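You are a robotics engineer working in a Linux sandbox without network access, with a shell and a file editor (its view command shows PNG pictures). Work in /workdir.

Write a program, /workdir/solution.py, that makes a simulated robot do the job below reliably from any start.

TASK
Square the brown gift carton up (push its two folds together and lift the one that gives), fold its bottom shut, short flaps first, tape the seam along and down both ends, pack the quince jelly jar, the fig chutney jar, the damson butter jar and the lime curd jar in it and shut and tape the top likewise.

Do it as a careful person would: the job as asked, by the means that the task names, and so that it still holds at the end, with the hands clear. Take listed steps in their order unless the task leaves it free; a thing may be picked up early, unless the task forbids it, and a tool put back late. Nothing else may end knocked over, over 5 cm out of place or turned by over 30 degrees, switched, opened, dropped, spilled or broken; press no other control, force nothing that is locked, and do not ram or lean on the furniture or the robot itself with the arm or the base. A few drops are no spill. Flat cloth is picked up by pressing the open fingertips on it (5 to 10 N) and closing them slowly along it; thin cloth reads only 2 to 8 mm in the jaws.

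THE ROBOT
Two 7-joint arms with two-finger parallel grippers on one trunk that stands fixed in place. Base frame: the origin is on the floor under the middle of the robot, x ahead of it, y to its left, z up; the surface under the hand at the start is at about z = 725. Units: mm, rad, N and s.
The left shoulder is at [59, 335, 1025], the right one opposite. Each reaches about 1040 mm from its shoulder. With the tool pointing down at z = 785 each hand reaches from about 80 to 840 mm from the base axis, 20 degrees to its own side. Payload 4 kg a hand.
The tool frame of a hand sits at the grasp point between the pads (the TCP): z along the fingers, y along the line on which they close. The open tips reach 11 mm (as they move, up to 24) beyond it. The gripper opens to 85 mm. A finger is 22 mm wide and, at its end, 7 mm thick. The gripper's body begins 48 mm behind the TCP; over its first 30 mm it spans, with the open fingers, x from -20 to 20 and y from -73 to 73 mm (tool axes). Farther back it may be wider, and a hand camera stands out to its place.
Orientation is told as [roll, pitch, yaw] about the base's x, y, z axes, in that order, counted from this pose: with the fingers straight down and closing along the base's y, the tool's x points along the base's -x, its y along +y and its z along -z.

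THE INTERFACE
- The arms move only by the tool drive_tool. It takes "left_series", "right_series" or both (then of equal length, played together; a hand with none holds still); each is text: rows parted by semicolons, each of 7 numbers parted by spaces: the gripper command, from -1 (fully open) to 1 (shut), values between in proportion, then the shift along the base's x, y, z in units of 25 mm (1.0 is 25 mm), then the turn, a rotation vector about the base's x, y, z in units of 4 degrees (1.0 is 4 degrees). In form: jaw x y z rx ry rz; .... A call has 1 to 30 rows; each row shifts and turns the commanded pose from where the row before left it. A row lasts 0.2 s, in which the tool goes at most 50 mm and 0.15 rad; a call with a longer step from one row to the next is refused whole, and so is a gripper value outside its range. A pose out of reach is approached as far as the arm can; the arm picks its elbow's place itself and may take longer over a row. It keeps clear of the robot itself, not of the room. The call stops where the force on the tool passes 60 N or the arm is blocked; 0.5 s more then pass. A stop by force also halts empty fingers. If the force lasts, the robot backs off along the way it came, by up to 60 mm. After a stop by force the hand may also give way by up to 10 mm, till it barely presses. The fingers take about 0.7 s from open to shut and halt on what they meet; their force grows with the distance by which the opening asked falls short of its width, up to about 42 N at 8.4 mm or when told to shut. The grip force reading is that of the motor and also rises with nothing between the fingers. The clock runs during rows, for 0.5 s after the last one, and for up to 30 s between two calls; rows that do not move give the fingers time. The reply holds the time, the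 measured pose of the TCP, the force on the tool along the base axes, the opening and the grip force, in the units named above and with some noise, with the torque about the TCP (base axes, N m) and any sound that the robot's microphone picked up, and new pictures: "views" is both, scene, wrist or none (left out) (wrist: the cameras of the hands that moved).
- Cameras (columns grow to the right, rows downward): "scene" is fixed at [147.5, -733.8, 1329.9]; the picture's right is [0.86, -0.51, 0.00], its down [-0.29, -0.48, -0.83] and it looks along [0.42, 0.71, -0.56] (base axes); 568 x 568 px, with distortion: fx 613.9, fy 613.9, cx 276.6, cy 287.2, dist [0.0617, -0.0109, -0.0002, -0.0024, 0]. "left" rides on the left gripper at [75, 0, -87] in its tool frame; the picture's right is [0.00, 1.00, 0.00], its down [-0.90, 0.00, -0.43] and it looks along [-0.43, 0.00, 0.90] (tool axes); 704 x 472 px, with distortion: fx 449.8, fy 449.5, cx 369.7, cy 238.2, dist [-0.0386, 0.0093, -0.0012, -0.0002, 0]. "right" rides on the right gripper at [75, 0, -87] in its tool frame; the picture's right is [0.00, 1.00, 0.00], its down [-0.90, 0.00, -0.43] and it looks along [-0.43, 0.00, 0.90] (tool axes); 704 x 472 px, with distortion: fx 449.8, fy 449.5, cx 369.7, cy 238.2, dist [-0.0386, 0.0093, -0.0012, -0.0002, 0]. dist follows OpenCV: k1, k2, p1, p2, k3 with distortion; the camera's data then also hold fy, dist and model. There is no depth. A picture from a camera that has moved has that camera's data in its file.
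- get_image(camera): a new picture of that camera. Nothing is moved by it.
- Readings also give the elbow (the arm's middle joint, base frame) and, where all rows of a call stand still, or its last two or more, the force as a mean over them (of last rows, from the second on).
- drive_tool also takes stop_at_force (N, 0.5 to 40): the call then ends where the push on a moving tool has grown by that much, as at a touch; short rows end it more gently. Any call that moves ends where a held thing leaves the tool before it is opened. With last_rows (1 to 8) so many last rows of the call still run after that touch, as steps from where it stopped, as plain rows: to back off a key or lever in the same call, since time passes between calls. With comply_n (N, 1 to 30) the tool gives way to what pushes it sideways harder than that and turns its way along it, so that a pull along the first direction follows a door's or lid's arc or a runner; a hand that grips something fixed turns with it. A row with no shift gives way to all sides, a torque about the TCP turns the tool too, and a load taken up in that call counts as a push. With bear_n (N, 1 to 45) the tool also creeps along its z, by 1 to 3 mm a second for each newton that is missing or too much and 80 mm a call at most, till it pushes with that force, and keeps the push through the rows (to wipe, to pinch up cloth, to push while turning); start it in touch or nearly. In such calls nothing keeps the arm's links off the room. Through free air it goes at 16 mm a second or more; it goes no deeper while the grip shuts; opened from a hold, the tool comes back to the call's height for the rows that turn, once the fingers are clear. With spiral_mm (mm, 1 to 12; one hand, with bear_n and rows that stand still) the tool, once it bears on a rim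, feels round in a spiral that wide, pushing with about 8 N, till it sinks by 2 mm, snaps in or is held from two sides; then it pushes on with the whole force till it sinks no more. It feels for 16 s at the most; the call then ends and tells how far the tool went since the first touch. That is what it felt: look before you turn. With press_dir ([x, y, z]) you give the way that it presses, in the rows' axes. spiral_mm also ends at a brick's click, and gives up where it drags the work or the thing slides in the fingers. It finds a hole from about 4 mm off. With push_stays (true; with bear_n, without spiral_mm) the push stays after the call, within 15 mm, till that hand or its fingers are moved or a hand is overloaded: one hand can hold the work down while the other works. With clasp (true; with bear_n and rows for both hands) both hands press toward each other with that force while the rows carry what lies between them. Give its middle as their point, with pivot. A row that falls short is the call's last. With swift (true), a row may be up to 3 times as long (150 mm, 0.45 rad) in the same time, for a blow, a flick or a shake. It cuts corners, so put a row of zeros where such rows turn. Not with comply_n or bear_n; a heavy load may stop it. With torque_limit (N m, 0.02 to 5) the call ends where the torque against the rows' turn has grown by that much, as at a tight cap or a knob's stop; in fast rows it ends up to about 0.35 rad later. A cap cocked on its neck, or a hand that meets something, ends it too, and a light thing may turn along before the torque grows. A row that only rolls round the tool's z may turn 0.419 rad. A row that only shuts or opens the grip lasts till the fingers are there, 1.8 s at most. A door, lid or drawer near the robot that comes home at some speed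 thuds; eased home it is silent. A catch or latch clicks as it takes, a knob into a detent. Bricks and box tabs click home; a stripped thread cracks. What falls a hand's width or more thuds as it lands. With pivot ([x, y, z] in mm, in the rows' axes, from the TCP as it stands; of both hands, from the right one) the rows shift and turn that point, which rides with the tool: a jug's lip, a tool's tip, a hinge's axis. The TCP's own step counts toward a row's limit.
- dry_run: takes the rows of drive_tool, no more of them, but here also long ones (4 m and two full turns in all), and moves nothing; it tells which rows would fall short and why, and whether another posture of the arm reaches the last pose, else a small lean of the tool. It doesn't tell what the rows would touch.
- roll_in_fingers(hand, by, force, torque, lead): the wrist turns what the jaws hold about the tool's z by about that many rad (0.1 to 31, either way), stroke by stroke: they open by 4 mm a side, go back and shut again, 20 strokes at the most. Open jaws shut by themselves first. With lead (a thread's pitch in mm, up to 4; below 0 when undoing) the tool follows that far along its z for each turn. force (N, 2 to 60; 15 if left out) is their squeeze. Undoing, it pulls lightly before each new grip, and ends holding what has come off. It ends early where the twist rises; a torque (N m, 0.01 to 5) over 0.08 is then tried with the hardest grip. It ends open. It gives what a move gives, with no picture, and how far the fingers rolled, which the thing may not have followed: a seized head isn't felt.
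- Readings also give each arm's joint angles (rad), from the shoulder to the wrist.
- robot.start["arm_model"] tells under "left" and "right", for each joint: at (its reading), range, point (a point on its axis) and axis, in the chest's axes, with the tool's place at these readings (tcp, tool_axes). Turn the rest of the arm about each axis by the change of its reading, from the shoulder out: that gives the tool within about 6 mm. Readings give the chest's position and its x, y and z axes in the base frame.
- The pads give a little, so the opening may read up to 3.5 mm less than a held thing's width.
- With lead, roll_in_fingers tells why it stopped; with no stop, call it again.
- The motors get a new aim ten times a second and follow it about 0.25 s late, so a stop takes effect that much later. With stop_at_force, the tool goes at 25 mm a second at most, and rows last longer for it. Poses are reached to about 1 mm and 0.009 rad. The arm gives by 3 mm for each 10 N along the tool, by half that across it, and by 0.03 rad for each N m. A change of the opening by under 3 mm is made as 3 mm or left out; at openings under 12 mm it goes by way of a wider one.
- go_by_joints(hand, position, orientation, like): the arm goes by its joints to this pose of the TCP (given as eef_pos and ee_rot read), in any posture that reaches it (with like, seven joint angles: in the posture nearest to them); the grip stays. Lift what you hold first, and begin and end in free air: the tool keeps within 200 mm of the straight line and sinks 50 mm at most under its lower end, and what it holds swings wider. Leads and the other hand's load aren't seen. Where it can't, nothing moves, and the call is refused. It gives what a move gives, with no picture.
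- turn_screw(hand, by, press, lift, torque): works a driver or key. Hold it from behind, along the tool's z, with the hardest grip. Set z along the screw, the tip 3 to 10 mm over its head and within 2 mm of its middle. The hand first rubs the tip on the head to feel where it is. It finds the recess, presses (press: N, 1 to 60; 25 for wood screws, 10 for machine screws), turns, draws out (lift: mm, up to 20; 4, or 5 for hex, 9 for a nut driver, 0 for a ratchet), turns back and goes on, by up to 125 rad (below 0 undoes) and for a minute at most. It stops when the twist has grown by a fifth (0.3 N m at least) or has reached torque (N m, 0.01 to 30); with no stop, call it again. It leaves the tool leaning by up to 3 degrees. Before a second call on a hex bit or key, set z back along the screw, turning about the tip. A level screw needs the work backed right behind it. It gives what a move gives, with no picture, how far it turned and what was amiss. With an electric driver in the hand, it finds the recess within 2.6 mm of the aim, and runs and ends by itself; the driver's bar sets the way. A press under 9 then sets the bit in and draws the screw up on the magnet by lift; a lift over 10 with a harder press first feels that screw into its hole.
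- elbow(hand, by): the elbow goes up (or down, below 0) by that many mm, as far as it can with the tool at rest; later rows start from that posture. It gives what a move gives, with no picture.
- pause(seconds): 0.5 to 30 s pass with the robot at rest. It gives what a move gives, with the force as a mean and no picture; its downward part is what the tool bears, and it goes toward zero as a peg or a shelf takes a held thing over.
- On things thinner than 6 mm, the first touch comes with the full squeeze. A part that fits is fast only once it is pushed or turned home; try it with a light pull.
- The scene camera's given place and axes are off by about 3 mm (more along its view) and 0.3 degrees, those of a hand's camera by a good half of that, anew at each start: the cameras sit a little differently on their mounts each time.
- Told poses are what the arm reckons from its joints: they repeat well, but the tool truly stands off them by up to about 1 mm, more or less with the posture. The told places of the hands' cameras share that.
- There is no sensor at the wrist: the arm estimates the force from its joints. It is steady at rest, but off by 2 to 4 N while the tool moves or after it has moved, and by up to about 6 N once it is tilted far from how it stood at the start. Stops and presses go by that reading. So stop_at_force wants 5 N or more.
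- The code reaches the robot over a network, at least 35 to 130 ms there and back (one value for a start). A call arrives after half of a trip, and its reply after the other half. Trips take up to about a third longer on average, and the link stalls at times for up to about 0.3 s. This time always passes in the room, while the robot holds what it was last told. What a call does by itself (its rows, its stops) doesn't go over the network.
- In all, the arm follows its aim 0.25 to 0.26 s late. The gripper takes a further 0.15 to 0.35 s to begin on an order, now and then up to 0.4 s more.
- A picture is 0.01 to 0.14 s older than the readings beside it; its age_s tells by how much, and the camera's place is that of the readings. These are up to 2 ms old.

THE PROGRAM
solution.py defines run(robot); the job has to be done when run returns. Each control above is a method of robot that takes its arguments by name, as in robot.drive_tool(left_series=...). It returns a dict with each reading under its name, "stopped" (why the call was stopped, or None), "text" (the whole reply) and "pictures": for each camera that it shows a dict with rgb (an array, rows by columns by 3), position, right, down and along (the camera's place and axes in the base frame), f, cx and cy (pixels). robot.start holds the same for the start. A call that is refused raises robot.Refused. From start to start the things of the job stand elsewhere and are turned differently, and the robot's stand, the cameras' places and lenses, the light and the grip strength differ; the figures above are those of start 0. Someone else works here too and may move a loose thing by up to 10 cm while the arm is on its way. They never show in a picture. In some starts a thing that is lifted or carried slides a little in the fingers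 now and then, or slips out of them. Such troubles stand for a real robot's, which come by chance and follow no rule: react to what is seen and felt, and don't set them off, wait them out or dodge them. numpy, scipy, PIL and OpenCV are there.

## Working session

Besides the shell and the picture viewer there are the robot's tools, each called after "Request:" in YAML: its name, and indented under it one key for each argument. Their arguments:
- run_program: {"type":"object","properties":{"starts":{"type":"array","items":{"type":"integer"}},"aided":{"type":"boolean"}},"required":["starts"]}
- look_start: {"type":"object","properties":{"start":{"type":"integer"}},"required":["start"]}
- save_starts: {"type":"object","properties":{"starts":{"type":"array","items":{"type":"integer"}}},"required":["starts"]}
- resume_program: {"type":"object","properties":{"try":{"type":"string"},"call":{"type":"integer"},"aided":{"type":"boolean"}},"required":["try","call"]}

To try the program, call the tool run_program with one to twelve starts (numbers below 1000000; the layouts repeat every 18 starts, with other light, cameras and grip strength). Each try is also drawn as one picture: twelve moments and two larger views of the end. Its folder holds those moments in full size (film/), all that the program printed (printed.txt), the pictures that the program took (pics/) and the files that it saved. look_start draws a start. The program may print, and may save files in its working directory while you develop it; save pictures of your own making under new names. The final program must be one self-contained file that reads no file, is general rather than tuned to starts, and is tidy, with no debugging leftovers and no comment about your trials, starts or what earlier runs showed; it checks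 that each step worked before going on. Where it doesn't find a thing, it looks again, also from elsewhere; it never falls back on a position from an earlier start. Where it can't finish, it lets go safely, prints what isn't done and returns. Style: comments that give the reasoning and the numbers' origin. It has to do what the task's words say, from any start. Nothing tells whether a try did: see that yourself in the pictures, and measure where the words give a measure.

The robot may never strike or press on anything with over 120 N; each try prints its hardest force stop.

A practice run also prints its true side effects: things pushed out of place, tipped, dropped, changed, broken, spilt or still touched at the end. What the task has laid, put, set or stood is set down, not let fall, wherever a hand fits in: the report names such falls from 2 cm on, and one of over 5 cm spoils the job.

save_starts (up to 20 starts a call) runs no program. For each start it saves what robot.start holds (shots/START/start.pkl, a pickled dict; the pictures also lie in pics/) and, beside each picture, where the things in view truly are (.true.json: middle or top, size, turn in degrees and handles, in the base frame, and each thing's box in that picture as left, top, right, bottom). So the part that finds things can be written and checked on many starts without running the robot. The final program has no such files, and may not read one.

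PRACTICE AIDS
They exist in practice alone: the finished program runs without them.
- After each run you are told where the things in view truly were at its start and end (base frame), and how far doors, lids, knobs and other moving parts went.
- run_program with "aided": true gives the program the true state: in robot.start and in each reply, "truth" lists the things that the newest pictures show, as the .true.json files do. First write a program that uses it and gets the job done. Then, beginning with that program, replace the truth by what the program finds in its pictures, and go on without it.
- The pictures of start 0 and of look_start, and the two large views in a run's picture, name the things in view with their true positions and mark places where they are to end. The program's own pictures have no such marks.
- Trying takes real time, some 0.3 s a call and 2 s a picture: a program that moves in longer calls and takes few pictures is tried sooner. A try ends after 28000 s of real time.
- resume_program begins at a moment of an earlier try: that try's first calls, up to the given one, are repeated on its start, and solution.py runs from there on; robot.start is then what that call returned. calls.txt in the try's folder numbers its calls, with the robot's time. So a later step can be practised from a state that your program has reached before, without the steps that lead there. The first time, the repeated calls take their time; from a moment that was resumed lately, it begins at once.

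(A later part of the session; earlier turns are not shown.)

View /workdir/tmp/m.png

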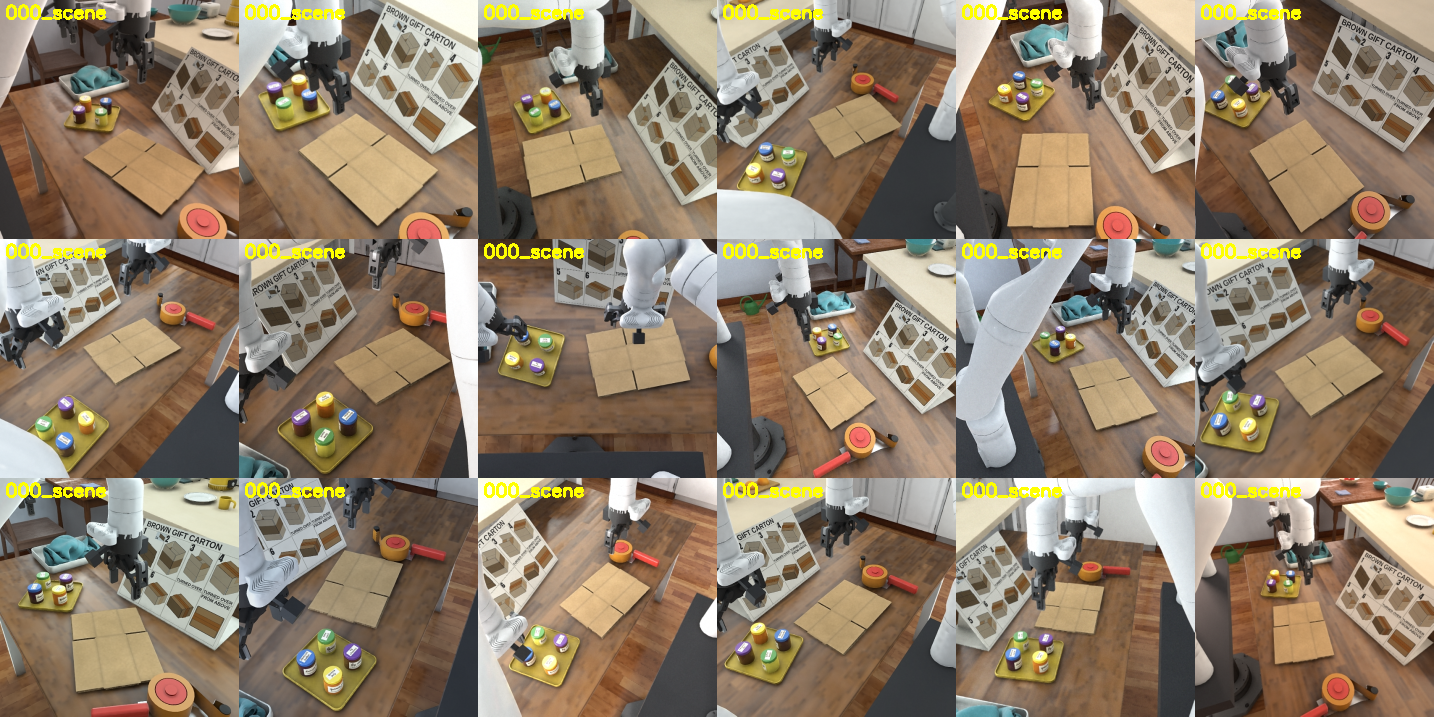

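View /workdir/tmp/m2.png

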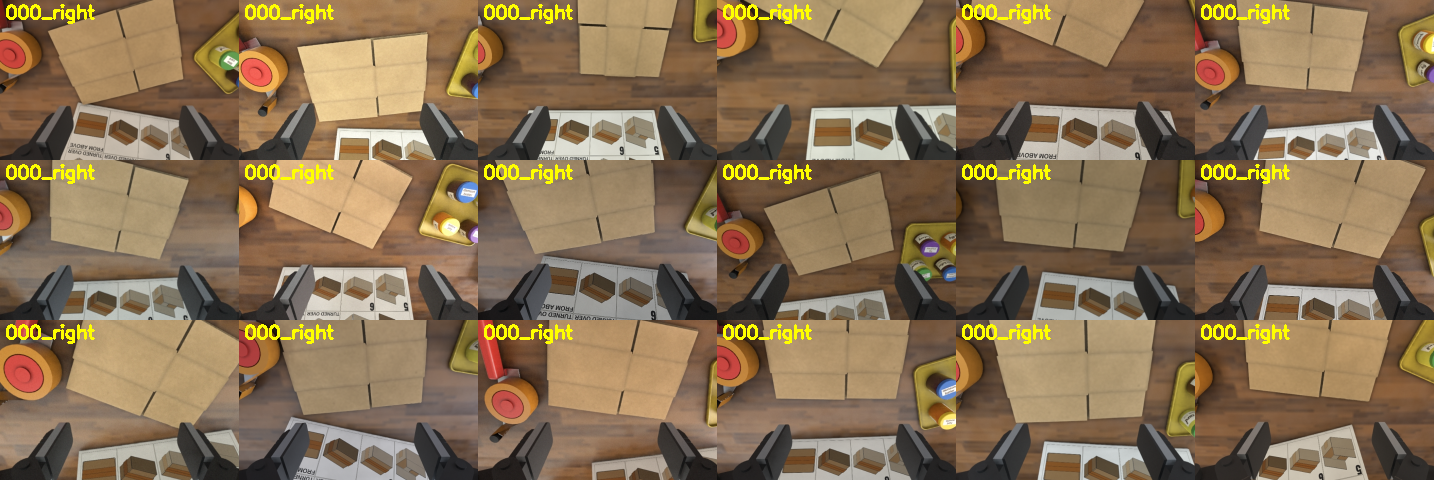

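```bash
cd /workdir/dev; ls -la; cat lib0.py lib1.py
```

```text
total 196
drwxr-xr-x 2 agent agent 4096 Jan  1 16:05 .
drwxr-xr-x 8 agent agent 4096 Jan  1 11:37 ..
-rw-r--r-- 1 agent agent 1070 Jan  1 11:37 e1.py
-rw-r--r-- 1 agent agent 2839 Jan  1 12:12 e10.py
-rw-r--r-- 1 agent agent 3197 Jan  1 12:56 e11.py
-rw-r--r-- 1 agent agent 3179 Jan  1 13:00 e12.py
-rw-r--r-- 1 agent agent 1243 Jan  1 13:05 e13.py
-rw-r--r-- 1 agent agent 2979 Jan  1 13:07 e14.py
-rw-r--r-- 1 agent agent 3360 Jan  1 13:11 e15.py
-rw-r--r-- 1 agent agent 3275 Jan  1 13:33 e16.py
-rw-r--r-- 1 agent agent 3313 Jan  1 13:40 e17.py
-rw-r--r-- 1 agent agent 4254 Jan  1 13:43 e18.py
-rw-r--r-- 1 agent agent 5703 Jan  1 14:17 e19.py
-rw-r--r-- 1 agent agent 1024 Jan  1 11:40 e2.py
-rw-r--r-- 1 agent agent 6754 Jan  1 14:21 e20.py
-rw-r--r-- 1 agent agent 2828 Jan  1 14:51 e21.py
-rw-r--r-- 1 agent agent 2842 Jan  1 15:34 e22.py
-rw-r--r-- 1 agent agent  308 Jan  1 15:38 e23.py
-rw-r--r-- 1 agent agent 2764 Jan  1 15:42 e24.py
-rw-r--r-- 1 agent agent 3280 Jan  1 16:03 e25.py
-rw-r--r-- 1 agent agent 2334 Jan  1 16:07 e26.py
-rw-r--r-- 1 agent agent  575 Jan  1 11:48 e3.py
-rw-r--r-- 1 agent agent  547 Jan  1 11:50 e4.py
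-rw-r--r-- 1 agent agent 1446 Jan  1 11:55 e5.py
-rw-r--r-- 1 agent agent 2050 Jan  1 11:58 e6.py
-rw-r--r-- 1 agent agent 1152 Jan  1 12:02 e7.py
-rw-r--r-- 1 agent agent 1096 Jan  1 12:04 e8.py
-rw-r--r-- 1 agent agent 2510 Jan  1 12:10 e9.py
-rw-r--r-- 1 agent agent 1295 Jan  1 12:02 kin0.py
-rw-r--r-- 1 agent agent 2308 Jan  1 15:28 kin1.py
-rw-r--r-- 1 agent agent 6694 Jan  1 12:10 lib0.py
-rw-r--r-- 1 agent agent 2002 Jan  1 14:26 lib1.py
-rw-r--r-- 1 agent agent  606 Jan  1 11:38 mont.py
-rw-r--r-- 1 agent agent 4431 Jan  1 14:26 p1.py
-rw-r--r-- 1 agent agent 2650 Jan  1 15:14 p2.py
-rw-r--r-- 1 agent agent 2747 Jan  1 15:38 p3.py
-rw-r--r-- 1 agent agent  470 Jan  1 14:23 rd.py
-rw-r--r-- 1 agent agent 1190 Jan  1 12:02 t1.py
-rw-r--r-- 1 agent agent  556 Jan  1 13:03 t2.py
-rw-r--r-- 1 agent agent  609 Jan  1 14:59 t3.py
-rw-r--r-- 1 agent agent  940 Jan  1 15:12 t4.py
-rw-r--r-- 1 agent agent  893 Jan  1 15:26 t5.py
-rw-r--r-- 1 agent agent  695 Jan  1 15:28 t6.py
-rw-r--r-- 1 agent agent 2046 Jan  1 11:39 vis0.py
import numpy as np, cv2, time, json, pickle
from scipy.spatial.transform import Rotation as Rot
R0=np.diag([-1.,1.,-1.])
def rpy2R(r): return Rot.from_euler('xyz',r).as_matrix()@R0
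def R2rpy(R): return Rot.from_matrix(R@R0).as_euler('xyz')
def rv(v): return Rot.from_rotvec(np.asarray(v,float)).as_matrix()
def Rz(d): return rv([0,0,np.radians(d)])
def Ry(d): return rv([0,np.radians(d),0])
def Rx(d): return rv([np.radians(d),0,0])
def unit(v): v=np.asarray(v,float); return v/np.linalg.norm(v)
def A(*a): return np.array(a,float)
def frame(z,y=None,x=None):
    z=unit(z)
    if y is not None:
        y=unit(np.asarray(y,float)-z*np.dot(y,z)); x=np.cross(y,z)
    else:
        x=unit(np.asarray(x,float)-z*np.dot(x,z)); y=np.cross(z,x)
    return np.column_stack([x,y,z])
class Bot:
    def __init__(s,robot):
        s.r=robot; s.last=robot.start; s.jaw={h:(-1. if robot.start[h+'_grip_width']>80 else 1.) for h in('left','right')}; s.truth={}
        s.take(robot.start); s.n=0; s.cmd={h:s.pose(h) for h in('left','right')}
    def take(s,o):
        if 'left_eef_pos' in o: s.last=o
        for l in o.get('text','').split('\n'):
            if l and not l.startswith(('clock','left_','right_','chest','left joints allow','right joints allow','pictures','truth','taken')): print('   #',l[:260])
        for t in o.get('truth') or []: s.truth[t['name']]=t
        return o
    def pose(s,h): return np.array(s.last[h+'_eef_pos'],float), rpy2R(s.last[h+'_ee_rot'])
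    def show(s,tag='',hands=('left','right')):
        o=s.last
        for h in hands:
            print(f"{tag} t={o['clock']} {h} p={o[h+'_eef_pos']} r={o[h+'_ee_rot']} F={o[h+'_force']} T={o[h+'_wrist_torque']} w={o[h+'_grip_width']} gf={o[h+'_grip_force']} q={o[h+'_joint angles']} stop={o['stopped']}")
    def path(s,left=None,right=None,v=30.,w=0.12,views='none',hold=0,**kw):
        """left/right: lists of (p,R[,jaw]) waypoints of equal length"""
        W={h:l for h,l in(('left',left),('right',right)) if l is not None}
        cur={h:s.cmd[h] for h in W}; rows={h:[] for h in W}
        for i in range(len(next(iter(W.values())))):
            n=1; d={}
            for h in W:
                p,R=W[h][i][:2]
                if p is None: p=cur[h][0]
                if R is None: R=cur[h][1]
                if len(W[h][i])>2 and W[h][i][2] is not None: s.jaw[h]=W[h][i][2]
                dp=np.asarray(p,float)-cur[h][0]; dr=Rot.from_matrix(R@cur[h][1].T).as_rotvec()
                d[h]=(dp,dr); cur[h]=(np.asarray(p,float),R)
                n=max(n,int(np.ceil(np.linalg.norm(dp)/v-1e-6)),int(np.ceil(np.linalg.norm(dr)/w-1e-6)))
            for h in W:
                rows[h]+=[[s.jaw[h],*(d[h][0]/n/25),*(np.degrees(d[h][1])/n/4)]]*n
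        for h in W: rows[h]+=[[s.jaw[h],0,0,0,0,0,0]]*hold
        N=len(next(iter(rows.values())))
        for k in range(0,N,30):
            a={h+'_series':';'.join(' '.join(f'{x:.4f}' for x in r) for r in rows[h][k:k+30]) for h in W}
            o=s.take(s.r.drive_tool(views=views if k+30>=N else 'none',**a,**kw))
            if o['stopped']: break
        for h in W: s.cmd[h]=s.pose(h) if o['stopped'] or kw.get('bear_n') else cur[h]
        if not o['stopped'] and not kw.get('bear_n'):
            for h in W:
                e=np.linalg.norm(s.pose(h)[0]-cur[h][0])
                if e>20: raise RuntimeError(f'{h} short by {e:.0f}')
        return o
    def go(s,h,p=None,R=None,jaw=None,**kw): return s.path(**{h:[(p,R,jaw)]},**kw)
    def grip(s,h,jaw,**kw): return s.go(h,jaw=jaw,hold=kw.pop('hold',3),**kw)
    def joints(s,h,p,R,like=None):
        a=dict(hand=h,position=[float(x) for x in p],orientation=[float(x) for x in R2rpy(R)])
        if like is not None: a['like']=[float(x) for x in like]
        o=s.take(s.r.go_by_joints(**a)); s.cmd[h]=s.pose(h); return o
    def pic(s,c):
        o=s.take(s.r.get_image(camera=c)); return o['pictures'][c]
def jawof(w): return float(np.clip(1-2*w/85.,-1,1))
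P_='brown gift carton'
def angs(b):
    T=b.truth; s=''
    c=T.get(P_)
    if c: s+=f"c={[int(x) for x in c['centre']]} yaw={c['yaw']:.0f} tilt={c['tilt']} "
    for n in('left wall','back wall'):
        if P_+' '+n in T: s+=f"{n[0].upper()}W={T[P_+' '+n]['now']:.0f} "
    for e in('bottom','top'):
        K=[f'{P_} {n} {e} flap' for n in('left','right','front','back')]
        if any(abs(T[k]['now'])>1 for k in K if k in T): s+=e[0]+':'+','.join(f"{T[k]['now']:.0f}" if k in T else '?' for k in K)+' '
    return s
def brief(b,tag='',hands=('left','right')):
    o=b.last
    print(f"[{getattr(b.r,'k','')}] {tag} "+' '.join(f"{h[0].upper()}F={[round(x) for x in o[h+'_force']]}".replace(' ','') for h in hands),angs(b))

Z=A(0,0,1)
def cframe(b):
    c=b.truth[P_]; a=np.radians(c['yaw']); u=A(np.cos(a),np.sin(a),0); v=A(-np.sin(a),np.cos(a),0)
    return A(*c['centre'][:2],725),u,v

import builtins,os
class Rec:
    """records replies; replays those of an earlier try up to call n"""
    def __init__(s,robot,src=None,n=0):
        s.r=robot; s.Refused=robot.Refused; s.k=0; s.n=n; s.old=[]
        if src:
            with open(f'/workdir/runs/{src}/rec.pkl','rb') as f:
                try:
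                    while True: s.old.append(pickle.load(f))
                except EOFError: pass
        s.f=open('rec.pkl','wb'); s.start=s.old[0][2] if src else robot.start
        pickle.dump(('start',None,s.start),s.f); s.p=builtins.print
        if n: builtins.print=lambda *a,**k:None
    def __getattr__(s,name):
        def call(**kw):
            s.k+=1
            if s.k<=s.n:
                nm,a,o=s.old[s.k]
                if nm!=name or a!=kw: s.p('REPLAY MISMATCH',s.k,nm,name)
                if s.k==s.n: builtins.print=s.p
            else:
                try: o=getattr(s.r,name)(**kw)
                except s.r.Refused as e: o=('refused',str(e))
            pickle.dump((name,kw,o),s.f); s.f.flush()
            if isinstance(o,tuple): raise s.r.Refused(o[1])
            return o
        return call
def gunR(al,heading=180):
    d=Rz(heading)@A(1,0,0); x=-d*np.cos(np.radians(al))-Z*np.sin(np.radians(al)); y=-d*np.sin(np.radians(al))+Z*np.cos(np.radians(al))
    return np.column_stack([x,y,np.cross(x,y)])
GRASP=A(-42,-18,0); ROLLER=A(141.3,-51,0)
def gunpose(c,al,heading=180):
    G=gunR(al,heading); return (np.asarray(c,float)+G@(GRASP-ROLLER),G@R0)
def gbrief(b,tag):
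    o=b.last; p,R=b.pose('right'); g=b.truth['red tape gun']; G=R@R0
    pc=p+G@(-GRASP)
    print(f"[{b.r.k}] {tag} t={o['clock']} roller={np.round(p+G@(ROLLER-GRASP),1).tolist()} F={o['right_force']} T={o['right_wrist_torque']} w={o['right_grip_width']} LF={o['left_force']} gunerr={np.round(G.T@(A(*g['centre'])-pc)).tolist()}")

# ---- hand clearance (dev) ----
def hand_boxes(w):
    tz=24-13*w/85.; B=[]
    for s in(1,-1):
        B.append(((0,s*(w/2+4),tz-10),(11,4,10))); B.append(((0,s*(w/2+9),tz-30),(11,9,10)))
    B.append(((0,0,-30),(20,min(73,w/2+45),15))); B.append(((0,0,-67),(20,63+10*w/85.,23)))
    B.append(((82,0,-100),(20,20,20))); B.append(((57,0,-155),(28,45,15))); B.append(((-50,0,-137),(12,20,23)))
    return [(A(*c),A(*h)) for c,h in B]
_g=np.array([(i,j,k) for i in(-1,-.5,0,.5,1) for j in(-1,-.5,0,.5,1) for k in(-1,0,1)],float)
def hand_pts(w):
    P=[c+_g*h for c,h in hand_boxes(w)]
    a=np.radians(np.arange(0,360,20))
    for z in np.arange(-78,-340,-20): P.append(np.column_stack([44*np.cos(a),44*np.sin(a),np.full(len(a),z)]))
    return np.vstack(P)
def hand_sd(P,w):
    d=[]
    for c,h in hand_boxes(w):
        q=np.abs(P-c)-h; d.append(np.linalg.norm(np.maximum(q,0),axis=1)+np.minimum(q.max(1),0))
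    q=np.column_stack([np.hypot(P[:,0],P[:,1])-44,np.abs(P[:,2]+209)-131]); d.append(np.linalg.norm(np.maximum(q,0),axis=1)+np.minimum(q.max(1),0))
    return np.min(d,axis=0)
def clearance(a,wa,b,wb):
    f=lambda a,wa,b,wb:hand_sd((hand_pts(wa)@a[1].T+a[0]-b[0])@b[1],wb).min()
    return min(f(a,wa,b,wb),f(b,wb,a,wa))
_path=Bot.path
def path2(s,left=None,right=None,**kw):
    cur={h:(*s.cmd[h],s.jaw[h]) for h in('left','right')}; m=1e9; W=dict(left=left,right=right)
    for i in range(len(left or right)):
        nx=dict(cur)
        for h in W:
            if W[h]:
                t=tuple(W[h][i])+(None,); nx[h]=tuple(cur[h][k] if t[k] is None else t[k] for k in range(3))
        for f in np.linspace(0,1,7)[1:]:
            q=[]
            for h in W:
                q+=[(cur[h][0]+(np.asarray(nx[h][0])-cur[h][0])*f,rv(Rot.from_matrix(nx[h][1]@cur[h][1].T).as_rotvec()*f)@cur[h][1]),(1-nx[h][2])*42.5]
            m=min(m,clearance(*q))
        cur=nx
    if m<12: print(f'   clearance {m:.0f}')
    return _path(s,left=left,right=right,**kw)
Bot.path=path2
rad=np.radians
```

```bash
cd /workdir/dev; cat p1.py p2.py; cat p3.py; cat e24.py e25.py
```

```text
def T(b,n): return b.truth[P_+' '+n]
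def dump(b,e):
    for n in('left','right','front','back'):
        t=T(b,f'{n} {e} flap'); print('   ',n,t['pivot'],t['axis'],t['centre'],t['now'])
def square(b,TG=125):
    O,u,v=cframe(b)
    def PLp(pt,lean=10):
        R=rv(v*np.radians(-lean))@frame(-Z,x=u); return (pt-R@A(11,0,24),R,1)
    def PRp(pt,lean=10):
        R=rv(v*np.radians(lean))@frame(-Z,x=-u); return (pt-R@A(11,0,24),R,1)
    def edge(h,x=11): p,R=b.pose(h); return p+R@A(x,0,24)
    a=O+u*-95; c=O+u*235; L0=6
    b.path(left=[PLp(a-u*6+Z*100,L0),PLp(a-u*6+Z*8,L0)],right=[PRp(c+u*6+Z*100,L0),PRp(c+u*6+Z*8,L0)]); brief(b,'down')
    b.path(left=[PLp(a-u*6+Z*0.5,L0)],right=[PRp(c+u*6+Z*0.5,L0)],v=3,hold=2); brief(b,'touch')
    zl,zr=edge('left',-11)[2],edge('right',-11)[2]
    a[2]=zl+3.5; c[2]=zr+5.4; da=np.zeros(3); dc=np.zeros(3)
    for k in range(3):
        b.path(left=[PLp(a-u*3+da,L0)],right=[PRp(c+u*3+dc,L0)],hold=1)
        ea,ec=a[2]-edge('left')[2],c[2]-edge('right')[2]
        if max(abs(ea),abs(ec))<0.4: break
        da[2]+=0.7*ea; dc[2]+=0.7*ec
    s=6
    b.path(left=[PLp(a+u*s+da,L0)],right=[PRp(c-u*s+dc,L0)],v=2,hold=2); brief(b,'push')
    b.path(left=[PLp(a+u*s+Z*20,L0)],right=[PRp(c-u*s,L0)],v=3,hold=2); brief(b,'lift')
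    for s in (12,16,20):
        b.path(left=[PLp(a+u*s+Z*(20+(s-12)*3),L0)],right=[PRp(c-u*s+Z*(s-12)*2,L0)],v=3,hold=2); brief(b,f'more{s}')
    B0=O+u*95
    def both(th,psi,lift,ll,lr,sq):
        B=B0+Z*lift; e=lambda d:u*np.cos(np.radians(d))+Z*np.sin(np.radians(d))
        pa=B+190*e(psi+180-th)+u*sq; pc=B+140*e(psi)-u*sq
        pa[2]=max(pa[2],zl+1.5+22*np.sin(np.radians(ll)))
        return PLp(pa,ll),PRp(pc,lr)
    cur=None
    def to(*t):
        nonlocal cur
        S=[both(*t)] if cur is None else [both(*(cur+(A(*t)-cur)*k)) for k in np.linspace(0,1,5)[1:]]; cur=A(*t)
        b.path(left=[s[0] for s in S],right=[s[1] for s in S],v=8,hold=1); brief(b,f'to {t[:2]}')
    to(40,21,4,12,12,9); to(60,33,4,18,18,2); to(90,53,4,25,25,-2); to(110,66,4,35,35,-2); to(TG,78,4,40,40,-2)
    to(100,75,4,32,32,-2); to(80,72,4,28,22,-2); to(60,58,4,25,15,-2); to(45,45,4,25,15,-8)
    b.path(left=[(b.cmd['left'][0]-u*25+Z*20,None),(b.cmd['left'][0]-u*30+Z*220,None)],right=[(b.cmd['right'][0]+u*20+Z*30,None),(b.cmd['right'][0]+u*60+Z*200,None)],views='scene'); brief(b,'free')
    b.go('right',A(480,-480,1050),R0,views='scene')
def stand(b):
    t=T(b,'back bottom flap'); H=A(*t['pivot']); v=unit((H-A(*t['centre']))*A(1,1,0)); u=np.cross(v,Z); print(H,v)
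    z=Rz(-45)@v; R=frame(z,x=-v)
    p=H-v*45+u*10+Z*1.75
    b.go('left',A(430,-200,1000),R,jawof(60)); b.go('left',p-v*65+Z*80,R); brief(b,'pre')
    b.go('left',p-v*65,R)
    b.go('left',p,v=15,views='scene'); brief(b,'at')
    b.grip('left',1); brief(b,'pinch'); b.show('pinch',['left'])
    G0=np.column_stack([Z,-u,-v]); Rr=G0.T@R; pr=G0.T@(p-H)
    hinge=A(500,-160,725+167)
    b.go('left',p+Z*90); brief(b,'lift')
    b.go('left',hinge+A(30,-70,0)+pr+Z*50,Rr); brief(b,'up')
    H0=hinge+A(30,-70,50)
    def front(th):
        t=np.radians(th); return H0+A(-140*np.sin(t)-3.5,140*np.cos(t)-60,45)
    RR=frame(A(0,0.5,-0.866),x=A(0,1,0))
    b.pic('scene'); dump(b,'bottom'); print(front(60))
    b.go('right',front(60)-RR[:,2]*80,RR,jawof(55)); b.go('right',front(60),v=15); b.grip('right',1); brief(b,'R pinch'); b.show('',['right'])
    for th in (90,120,140,155,165):
        t0={90:60,120:90,140:120,155:140,165:155}[th]
        b.path(right=[(front(t),None) for t in np.linspace(t0,th,4)[1:]],v=15,hold=1); brief(b,f'shear {th}')
    b.pic('scene')
    b.path(right=[(front(t),None) for t in np.linspace(165,92,8)[1:]],v=15,hold=1); brief(b,f'back')
    b.grip('right',jawof(40)); b.go('right',front(92)-RR[:,2]*80,views='scene'); brief(b,'R off'); b.go('right',A(480,-480,1100),R0)
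    Rr=Rz(90)@Rr; pr=Rz(90)@pr
    b.go('left',hinge+pr+Z*30,Rr,views='scene',hold=2); brief(b,'turned'); b.show('',['left'])
    b.go('left',hinge+pr,Rr,v=8,views='scene',hold=2); brief(b,'down'); dump(b,'bottom')
    b.grip('left',jawof(40)); b.go('left',b.cmd['left'][0]-Rr[:,2]*60+Z*30,views='scene'); brief(b,'L off'); dump(b,'bottom')

def boxof(b,e):
    P={n:A(*T(b,f'{n} {e} flap')['pivot']) for n in('left','right','front','back')}
    C=sum(P.values())/4; C[2]=(P['front'][2]+P['back'][2])/2; X=unit((P['right']-P['left'])*A(1,1,0))
    if X[0]<0: X=-X
    return C,X,np.cross(Z,X)

def arc(phi,r): f=rad(phi); return r*np.sin(f)-1.75*np.cos(f), r*np.cos(f)+1.75*np.sin(f)
def close(b,e='bottom'):
    C,X,Y=boxof(b,e); print(C,X)
    def short(s,phi,r,up=0):
        R=rv(Y*rad(10*s))@frame(-Z,x=X*s); a,h=arc(phi,r); ed=C+X*s*(97-a)+Z*(h-4+up)
        return (ed-R@A(-11 if phi<=80 else 11,0,24)+(X*s*22 if phi>80 else 0)+(Z*22*np.sin(rad(phi-90)) if phi>80 else 0),R,1)
    b.path(left=[(A(430,-50,1080),R0,1),short(-1,-20,62,up=60)],right=[(None,Rz(-90)@R0,1),(None,Rz(-179)@R0)])
    b.path(right=[short(1,-20,62,up=60)])
    b.path(left=[short(-1,-20,62)],right=[short(1,-20,62)]); brief(b,'ready')
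    for S in([(0,62),(15,60),(30,58),(45,56)],[(60,54),(75,52),(90,51),(105,50)]):
        b.path(left=[short(-1,*f) for f in S],right=[short(1,*f) for f in S],v=12,views='scene'); brief(b,'short')
    b.r.pause(seconds=6)
    S=[(80,52),(60,56),(40,62,10)]
    b.path(left=[short(-1,*f) for f in S],right=[short(1,*f) for f in S],v=15,views='scene'); brief(b,'short off')
    C,X,Y=boxof(b,e); print(C,X)
    RL=rv(X*rad(-15))@frame(-Z,x=Y); RR=rv(X*rad(28))@frame(-Z,x=-Y)
    def hold(up): return (C+Y*32+Z*(up-4)-RL@A(11,0,11),RL,-1)
    def rightR(phi,r,up=0,x=25):
        a,h=arc(phi,r); ed=C+X*x+Y*(-72+a)+Z*(h+up)
        p=ed-RR@A(-11,0,24); low=(p+RR@A(11,0,24))[2]-C[2]
        if phi>55: p=p+Z*max(0,arc(phi,r-20)[1]+up-low)
        return (p,RR,1)
    b.path(right=[(C+X*60-Y*20+Z*125,rv(X*rad(15))@b.cmd['right'][1]),(C+X*60-Y*170+Z*150,None),rightR(-25,62,up=60),rightR(-25,62)])
    b.path(left=[(C-X*60+Y*20+Z*125,rv(X*rad(-15))@R0,1),(C-X*30+Y*70+Z*140,rv(X*rad(-15))@Rz(90)@R0,-1),(None,rv(X*rad(-15))@Rz(180)@R0),hold(120),hold(60)])
    b.path(left=[hold(-8)],v=10,views='scene'); brief(b,'L holds')
    for S in([(0,64),(15,61),(30,58)],[(45,56),(60,55),(70,55),(80,55),(86,55),(91,55)]):
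        b.path(right=[rightR(*f) for f in S],v=8,views='scene'); brief(b,'R long')
    C,X,Y=boxof(b,e); print(C,X)
    RL2=rv(Y*rad(-10))@frame(-Z,x=-X); W=50
    def leftL(phi,up=0):
        a,h=arc(phi,72-W/2); e=C-X*55+Y*(72-a-W/2)+Z*(h+up)
        return (e-RL2@A(11,0,20),RL2,jawof(W))
    p=b.cmd['left'][0]
    b.path(left=[(p-RL[:,2]*110,RL),(p+Z*130+Y*130-X*60,Rz(180)@R0,jawof(W)),(None,Rz(90)@R0),(None,RL2)],views='scene'); brief(b,'L out')
    b.path(left=[leftL(-30,up=70),leftL(-30)]); brief(b,'L ready')
    b.path(left=[leftL(f) for f in (0,15,30,45,60,70,80,84)],v=12,views='scene'); brief(b,'L long')
    b.go('left',b.cmd['left'][0]-Z*15,stop_at_force=10); brief(b,'L press'); print(b.pose('left')[0]-leftL(90)[0])
    b.go('right',b.cmd['right'][0]-RR[:,2]*100,views='scene'); brief(b,'R off')
RG=Rz(180)@R0
def gunpose(c,al,heading=180):
    G=gunR(al,heading); return (np.asarray(c,float)+G@(GRASP-ROLLER),G@RG)
def gb(b,tag,C,X):
    o=b.last; p,R=b.pose('right'); r=p+R@RG.T@(ROLLER-GRASP)-C
    brief(b,f"{tag} rol=({r@X:.1f},{r[2]:.1f}) T={o['right_wrist_torque'][1]}")
def tape(b,e='bottom'):
    C,X,Y=boxof(b,e); hd=180+np.degrees(np.arctan2(X[1],X[0])); C=C+Z*1.75
    g=b.truth['red tape gun']; G0=Rz(g['yaw']); pg=A(*g['centre'])+G0@GRASP
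    b.path(right=[(A(500,-450,1000),RG),(pg+Z*120,G0@RG,jawof(50)),(pg,G0@RG)]); b.grip('right',1)
    PV=A(141.3,-51,-29); pv=A(*g['centre'])+G0@PV
    def up(t,lift=0):
        G=Rz(g['yaw']+(-20-g['yaw'])*t)@Ry(25*t*t)@Rx(75*t); return (pv+Z*(12*np.sqrt(1-G[2,2]**2)+lift)+G@(GRASP-PV),G@RG)
    def inhand(tag):
        p,R=b.pose('right'); G=R@RG.T; g=b.truth['red tape gun']; c=G.T@(A(*g['centre'])-p)+GRASP; h=G.T@(A(*g['handles'][0])-p)+GRASP
        print(f'[{b.r.k}]',tag,np.round(c,1),np.round(h,1),g['tilt'],round(np.degrees(np.arccos(G[2,2]))),b.last['right_force'],b.last['right_wrist_torque'])
    b.pic('right'); inhand('grip')
    for T in((.1,.2,.3),(.45,.6),(.8,1)):
        b.path(right=[up(t) for t in T],w=0.08,views='scene'); inhand(T[-1])
    b.go('right',b.cmd['right'][0]+Z*100,Rz(-20)@Ry(35)@Rx(90)@RG,views='both'); inhand('up')
    P=lambda x,z,al:gunpose(C+X*x+Z*z,al,hd)
    p,R=P(130,60,90)
    b.path(right=[(A(500,-450,1050),Ry(60)@Rx(90)@RG),(p-Y*100,R),(p,R),P(130,-48,90)],hold=3,views='both'); gb(b,'behind',C,X); inhand('behind')
    for x in (113,109,105):
        b.go('right',*P(x,-48,90),v=5,hold=2); gb(b,'in',C,X)
    for z in (-30,-10):
        b.go('right',*P(105,z,90),v=5); gb(b,'up',C,X)
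    b.path(right=[P(105,0,90),P(105,8,90),P(102,12,90),P(95,12,90)],v=4); gb(b,'edge',C,X)
    for x in (80,60,25):
        b.go('right',*P(x,11,90),v=6); gb(b,'top',C,X)
    b.pic('scene'); inhand('top')
    p,R=b.cmd['left']
    b.go('left',p+Z*60,views='scene'); gb(b,'L up',C,X)
    RL=rv(X*rad(-40))@frame(-Z,x=-X); tip=C-X*65+Y*50
    pl=tip-RL@A(0,7,24)
    b.path(left=[(pl+Z*60+Y*20,RL,1),(pl+Z*6,RL)]); b.go('left',pl-Z*10,stop_at_force=10); gb(b,'L side',C,X)
    b.path(right=[P(0,11,75),P(-40,10.5,60),P(-85,10,40)],v=8); gb(b,'top',C,X)
    b.path(right=[P(-97,10,38),P(-104,7,38),P(-107,0,38),P(-106,-10,38)],v=4); gb(b,'edge',C,X); b.pic('left')
    for z in(-35,-65): b.go('right',*P(-106,z,38),v=6); gb(b,'down',C,X)
    b.pic('left')
    for al in(45,50,55,60):
        b.go('right',*P(-106,-65,al),w=0.04,hold=1); gb(b,f'al{al}',C,X)
    b.pic('left')
    for x in(-115,-130,-150):
        b.go('right',*P(x,-65,60),v=5); gb(b,f'off',C,X); b.pic('left')
    print([k for k in b.truth if 'tape' in k or 'strip' in k]); inhand('end')
RG=Rz(180)@R0
def gunpose(c,al,heading=180):
    G=gunR(al,heading); return (np.asarray(c,float)+G@(GRASP-ROLLER),G@RG)
def gb(b,tag,C,X):
    o=b.last; p,R=b.pose('right'); r=p+R@RG.T@(ROLLER-GRASP)-C
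    brief(b,f"{tag} rol=({r@X:.1f},{r[2]:.1f}) T={o['right_wrist_torque'][1]}")
def tape(b,e='bottom'):
    C,X,Y=boxof(b,e); hd=180+np.degrees(np.arctan2(X[1],X[0])); C=C+Z*1.75
    g=b.truth['red tape gun']; G0=Rz(g['yaw']); pg=A(*g['centre'])+G0@GRASP
    b.path(right=[(A(500,-450,1000),RG),(pg+Z*120,G0@RG,jawof(50)),(pg,G0@RG)]); b.grip('right',1)
    PV=A(141.3,-51,-29); pv=A(*g['centre'])+G0@PV
    def up(t,lift=0):
        G=Rz(g['yaw']+(-20-g['yaw'])*t)@Ry(25*t*t)@Rx(75*t); return (pv+Z*(12*np.sqrt(1-G[2,2]**2)+lift)+G@(GRASP-PV),G@RG)
    def inhand(tag):
        p,R=b.pose('right'); G=R@RG.T; g=b.truth['red tape gun']; c=G.T@(A(*g['centre'])-p)+GRASP; h=G.T@(A(*g['handles'][0])-p)+GRASP
        print(f'[{b.r.k}]',tag,np.round(c,1),np.round(h,1),g['tilt'],round(np.degrees(np.arccos(G[2,2]))),b.last['right_force'],b.last['right_wrist_torque'])
    b.pic('right'); inhand('grip')
    for T in((.1,.2,.3),(.45,.6),(.8,1)):
        b.path(right=[up(t) for t in T],w=0.08,views='scene'); inhand(T[-1])
    b.go('right',b.cmd['right'][0]+Z*100,Rz(-20)@Ry(35)@Rx(90)@RG,views='both'); inhand('up')
    P=lambda x,z,al:gunpose(C+X*x+Z*z,al,hd)
    p,R=P(130,60,90)
    b.path(right=[(A(500,-450,1050),Ry(60)@Rx(90)@RG),(p-Y*100,R),(p,R),P(130,-48,90)],hold=3,views='both'); gb(b,'behind',C,X); inhand('behind')
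    for x in (113,109,105):
        b.go('right',*P(x,-48,90),v=5,hold=2); gb(b,'in',C,X)
    for z in (-30,-10):
        b.go('right',*P(105,z,90),v=5); gb(b,'up',C,X)
    b.path(right=[P(105,0,90),P(105,8,90),P(102,12,90),P(95,12,90)],v=4); gb(b,'edge',C,X)
    for x in (80,60,25):
        b.go('right',*P(x,11,90),v=6); gb(b,'top',C,X)
    b.pic('scene'); inhand('top')
    p,R=b.cmd['left']
    b.go('left',p+Z*60,views='scene'); gb(b,'L up',C,X)
    RL=rv(X*rad(-40))@frame(-Z,x=-X); tip=C-X*65+Y*50
    pl=tip-RL@A(0,7,24)
    b.path(left=[(pl+Z*60+Y*20,RL,1),(pl+Z*6,RL)]); b.go('left',pl-Z*10,stop_at_force=10); gb(b,'L side',C,X)
    b.path(right=[P(0,11,75),P(-40,10.5,60),P(-85,10,40)],v=8); gb(b,'top',C,X)
    b.go('left',b.cmd['left'][0]-Z*4,v=2,hold=1); gb(b,'L more',C,X)
    b.path(right=[P(-92,10,20),P(-100,10,20),P(-106,7,20),P(-109,0,20),P(-109,-15,20)],v=4); gb(b,'edge',C,X)
    for x in(-107,-105,-103,-101):
        b.go('right',*P(x,-15,20),v=6,hold=2); gb(b,'in',C,X)
    for z in(-30,-45,-60): b.go('right',*P(-101,z,20),v=4); gb(b,'down',C,X)
    b.go('right',*P(-140,-60,20),v=6); gb(b,'off',C,X); b.pic('left')
def run(robot):
    b=Bot(Rec(robot,'034_start17',88)); square(b); stand(b); close(b); tape(b)
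RG=Rz(180)@R0
def gunpose(c,al,heading=180):
    G=gunR(al,heading); return (np.asarray(c,float)+G@(GRASP-ROLLER),G@RG)
def gb(b,tag,C,X):
    o=b.last; p,R=b.pose('right'); r=p+R@RG.T@(ROLLER-GRASP)-C
    brief(b,f"{tag} rol=({r@X:.1f},{r[2]:.1f}) T={o['right_wrist_torque'][1]}")
def tape(b,e='bottom'):
    C,X,Y=boxof(b,e); hd=180+np.degrees(np.arctan2(X[1],X[0])); C=C+Z*1.75
    g=b.truth['red tape gun']; G0=Rz(g['yaw']); pg=A(*g['centre'])+G0@GRASP
    b.path(right=[(A(500,-450,1000),RG),(pg+Z*120,G0@RG,jawof(50)),(pg,G0@RG)]); b.grip('right',1)
    PV=A(141.3,-51,-29); pv=A(*g['centre'])+G0@PV
    def up(t,lift=0):
        G=Rz(g['yaw']+(-20-g['yaw'])*t)@Ry(25*t*t)@Rx(75*t); return (pv+Z*(12*np.sqrt(1-G[2,2]**2)+lift)+G@(GRASP-PV),G@RG)
    def inhand(tag):
        p,R=b.pose('right'); G=R@RG.T; g=b.truth['red tape gun']; c=G.T@(A(*g['centre'])-p)+GRASP; h=G.T@(A(*g['handles'][0])-p)+GRASP
        print(f'[{b.r.k}]',tag,np.round(c,1),np.round(h,1),g['tilt'],round(np.degrees(np.arccos(G[2,2]))),b.last['right_force'],b.last['right_wrist_torque'])
    b.pic('right'); inhand('grip')
    for T in((.1,.2,.3),(.45,.6),(.8,1)):
        b.path(right=[up(t) for t in T],w=0.08,views='scene'); inhand(T[-1])
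    b.go('right',b.cmd['right'][0]+Z*100,Rz(-20)@Ry(35)@Rx(90)@RG,views='both'); inhand('up')
    P=lambda x,z,al:gunpose(C+X*x+Z*z,al,hd)
    p,R=P(130,60,90)
    b.path(right=[(A(500,-450,1050),Ry(60)@Rx(90)@RG),(p-Y*100,R),(p,R),P(130,-48,90)],hold=3,views='both'); gb(b,'behind',C,X); inhand('behind')
    for x in (113,109,105):
        b.go('right',*P(x,-48,90),v=5,hold=2); gb(b,'in',C,X)
    for z in (-30,-10):
        b.go('right',*P(105,z,90),v=5); gb(b,'up',C,X)
    b.path(right=[P(105,0,90),P(105,8,90),P(102,12,90),P(95,12,90)],v=4); gb(b,'edge',C,X)
    for x in (80,60,25):
        b.go('right',*P(x,11,90),v=6); gb(b,'top',C,X)
    b.pic('scene'); inhand('top')
    p,R=b.cmd['left']
    b.go('left',p+Z*60,views='scene'); gb(b,'L up',C,X)
    RL=rv(X*rad(-40))@frame(-Z,x=-X); tip=C-X*65+Y*50
    pl=tip-RL@A(0,7,24)
    b.path(left=[(pl+Z*60+Y*20,RL,1),(pl+Z*6,RL)]); b.go('left',pl-Z*10,stop_at_force=10); gb(b,'L side',C,X)
    b.path(right=[P(0,11,75),P(-40,10.5,60),P(-85,10,40)],v=8); gb(b,'top',C,X)
    b.go('left',b.cmd['left'][0]-Z*4,v=2,hold=1); gb(b,'L more',C,X)
    b.path(right=[P(-92,10,20),P(-100,10,20),P(-106,7,20),P(-109,0,20),P(-109,-15,20)],v=4); gb(b,'edge',C,X)
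    for x in(-107,-105,-103,-101):
        b.go('right',*P(x,-15,20),v=6,hold=2); gb(b,'in',C,X)
    for z in(-30,-45,-60): b.go('right',*P(-101,z,20),v=4); gb(b,'down',C,X)
    b.go('right',*P(-140,-60,20),v=6); gb(b,'off',C,X); b.pic('left')
    def sb(t): p,R=b.pose('right'); r=p+R@RG.T@(ROLLER-GRASP)-C; print(f'[{b.r.k}]',t,round(r@X),round(r[2]),b.last['right_force'])
    for x,z,al in[(-125,-35,40),(-117,-28,55),(-117,-28,65),(-115,-28,70),(-111,-28,70),(-108,-28,70),(-108,-34,70),(-130,-45,60),(-150,-50,40),(-160,-50,30),(-170,-50,30),(-180,-50,30),(-190,-50,30),(-200,-50,30),(-215,-50,30)]:
        o=b.go('right',*P(x,z,al),v=6,w=0.06); sb(al)
        if (x,z)==(-108,-28): b.pic('left')
        if 'snap' in o['text']: break
    b.pic('left')
def run(robot):
    b=Bot(Rec(robot,'036_start17',99)); square(b); stand(b); close(b); tape(b)
```

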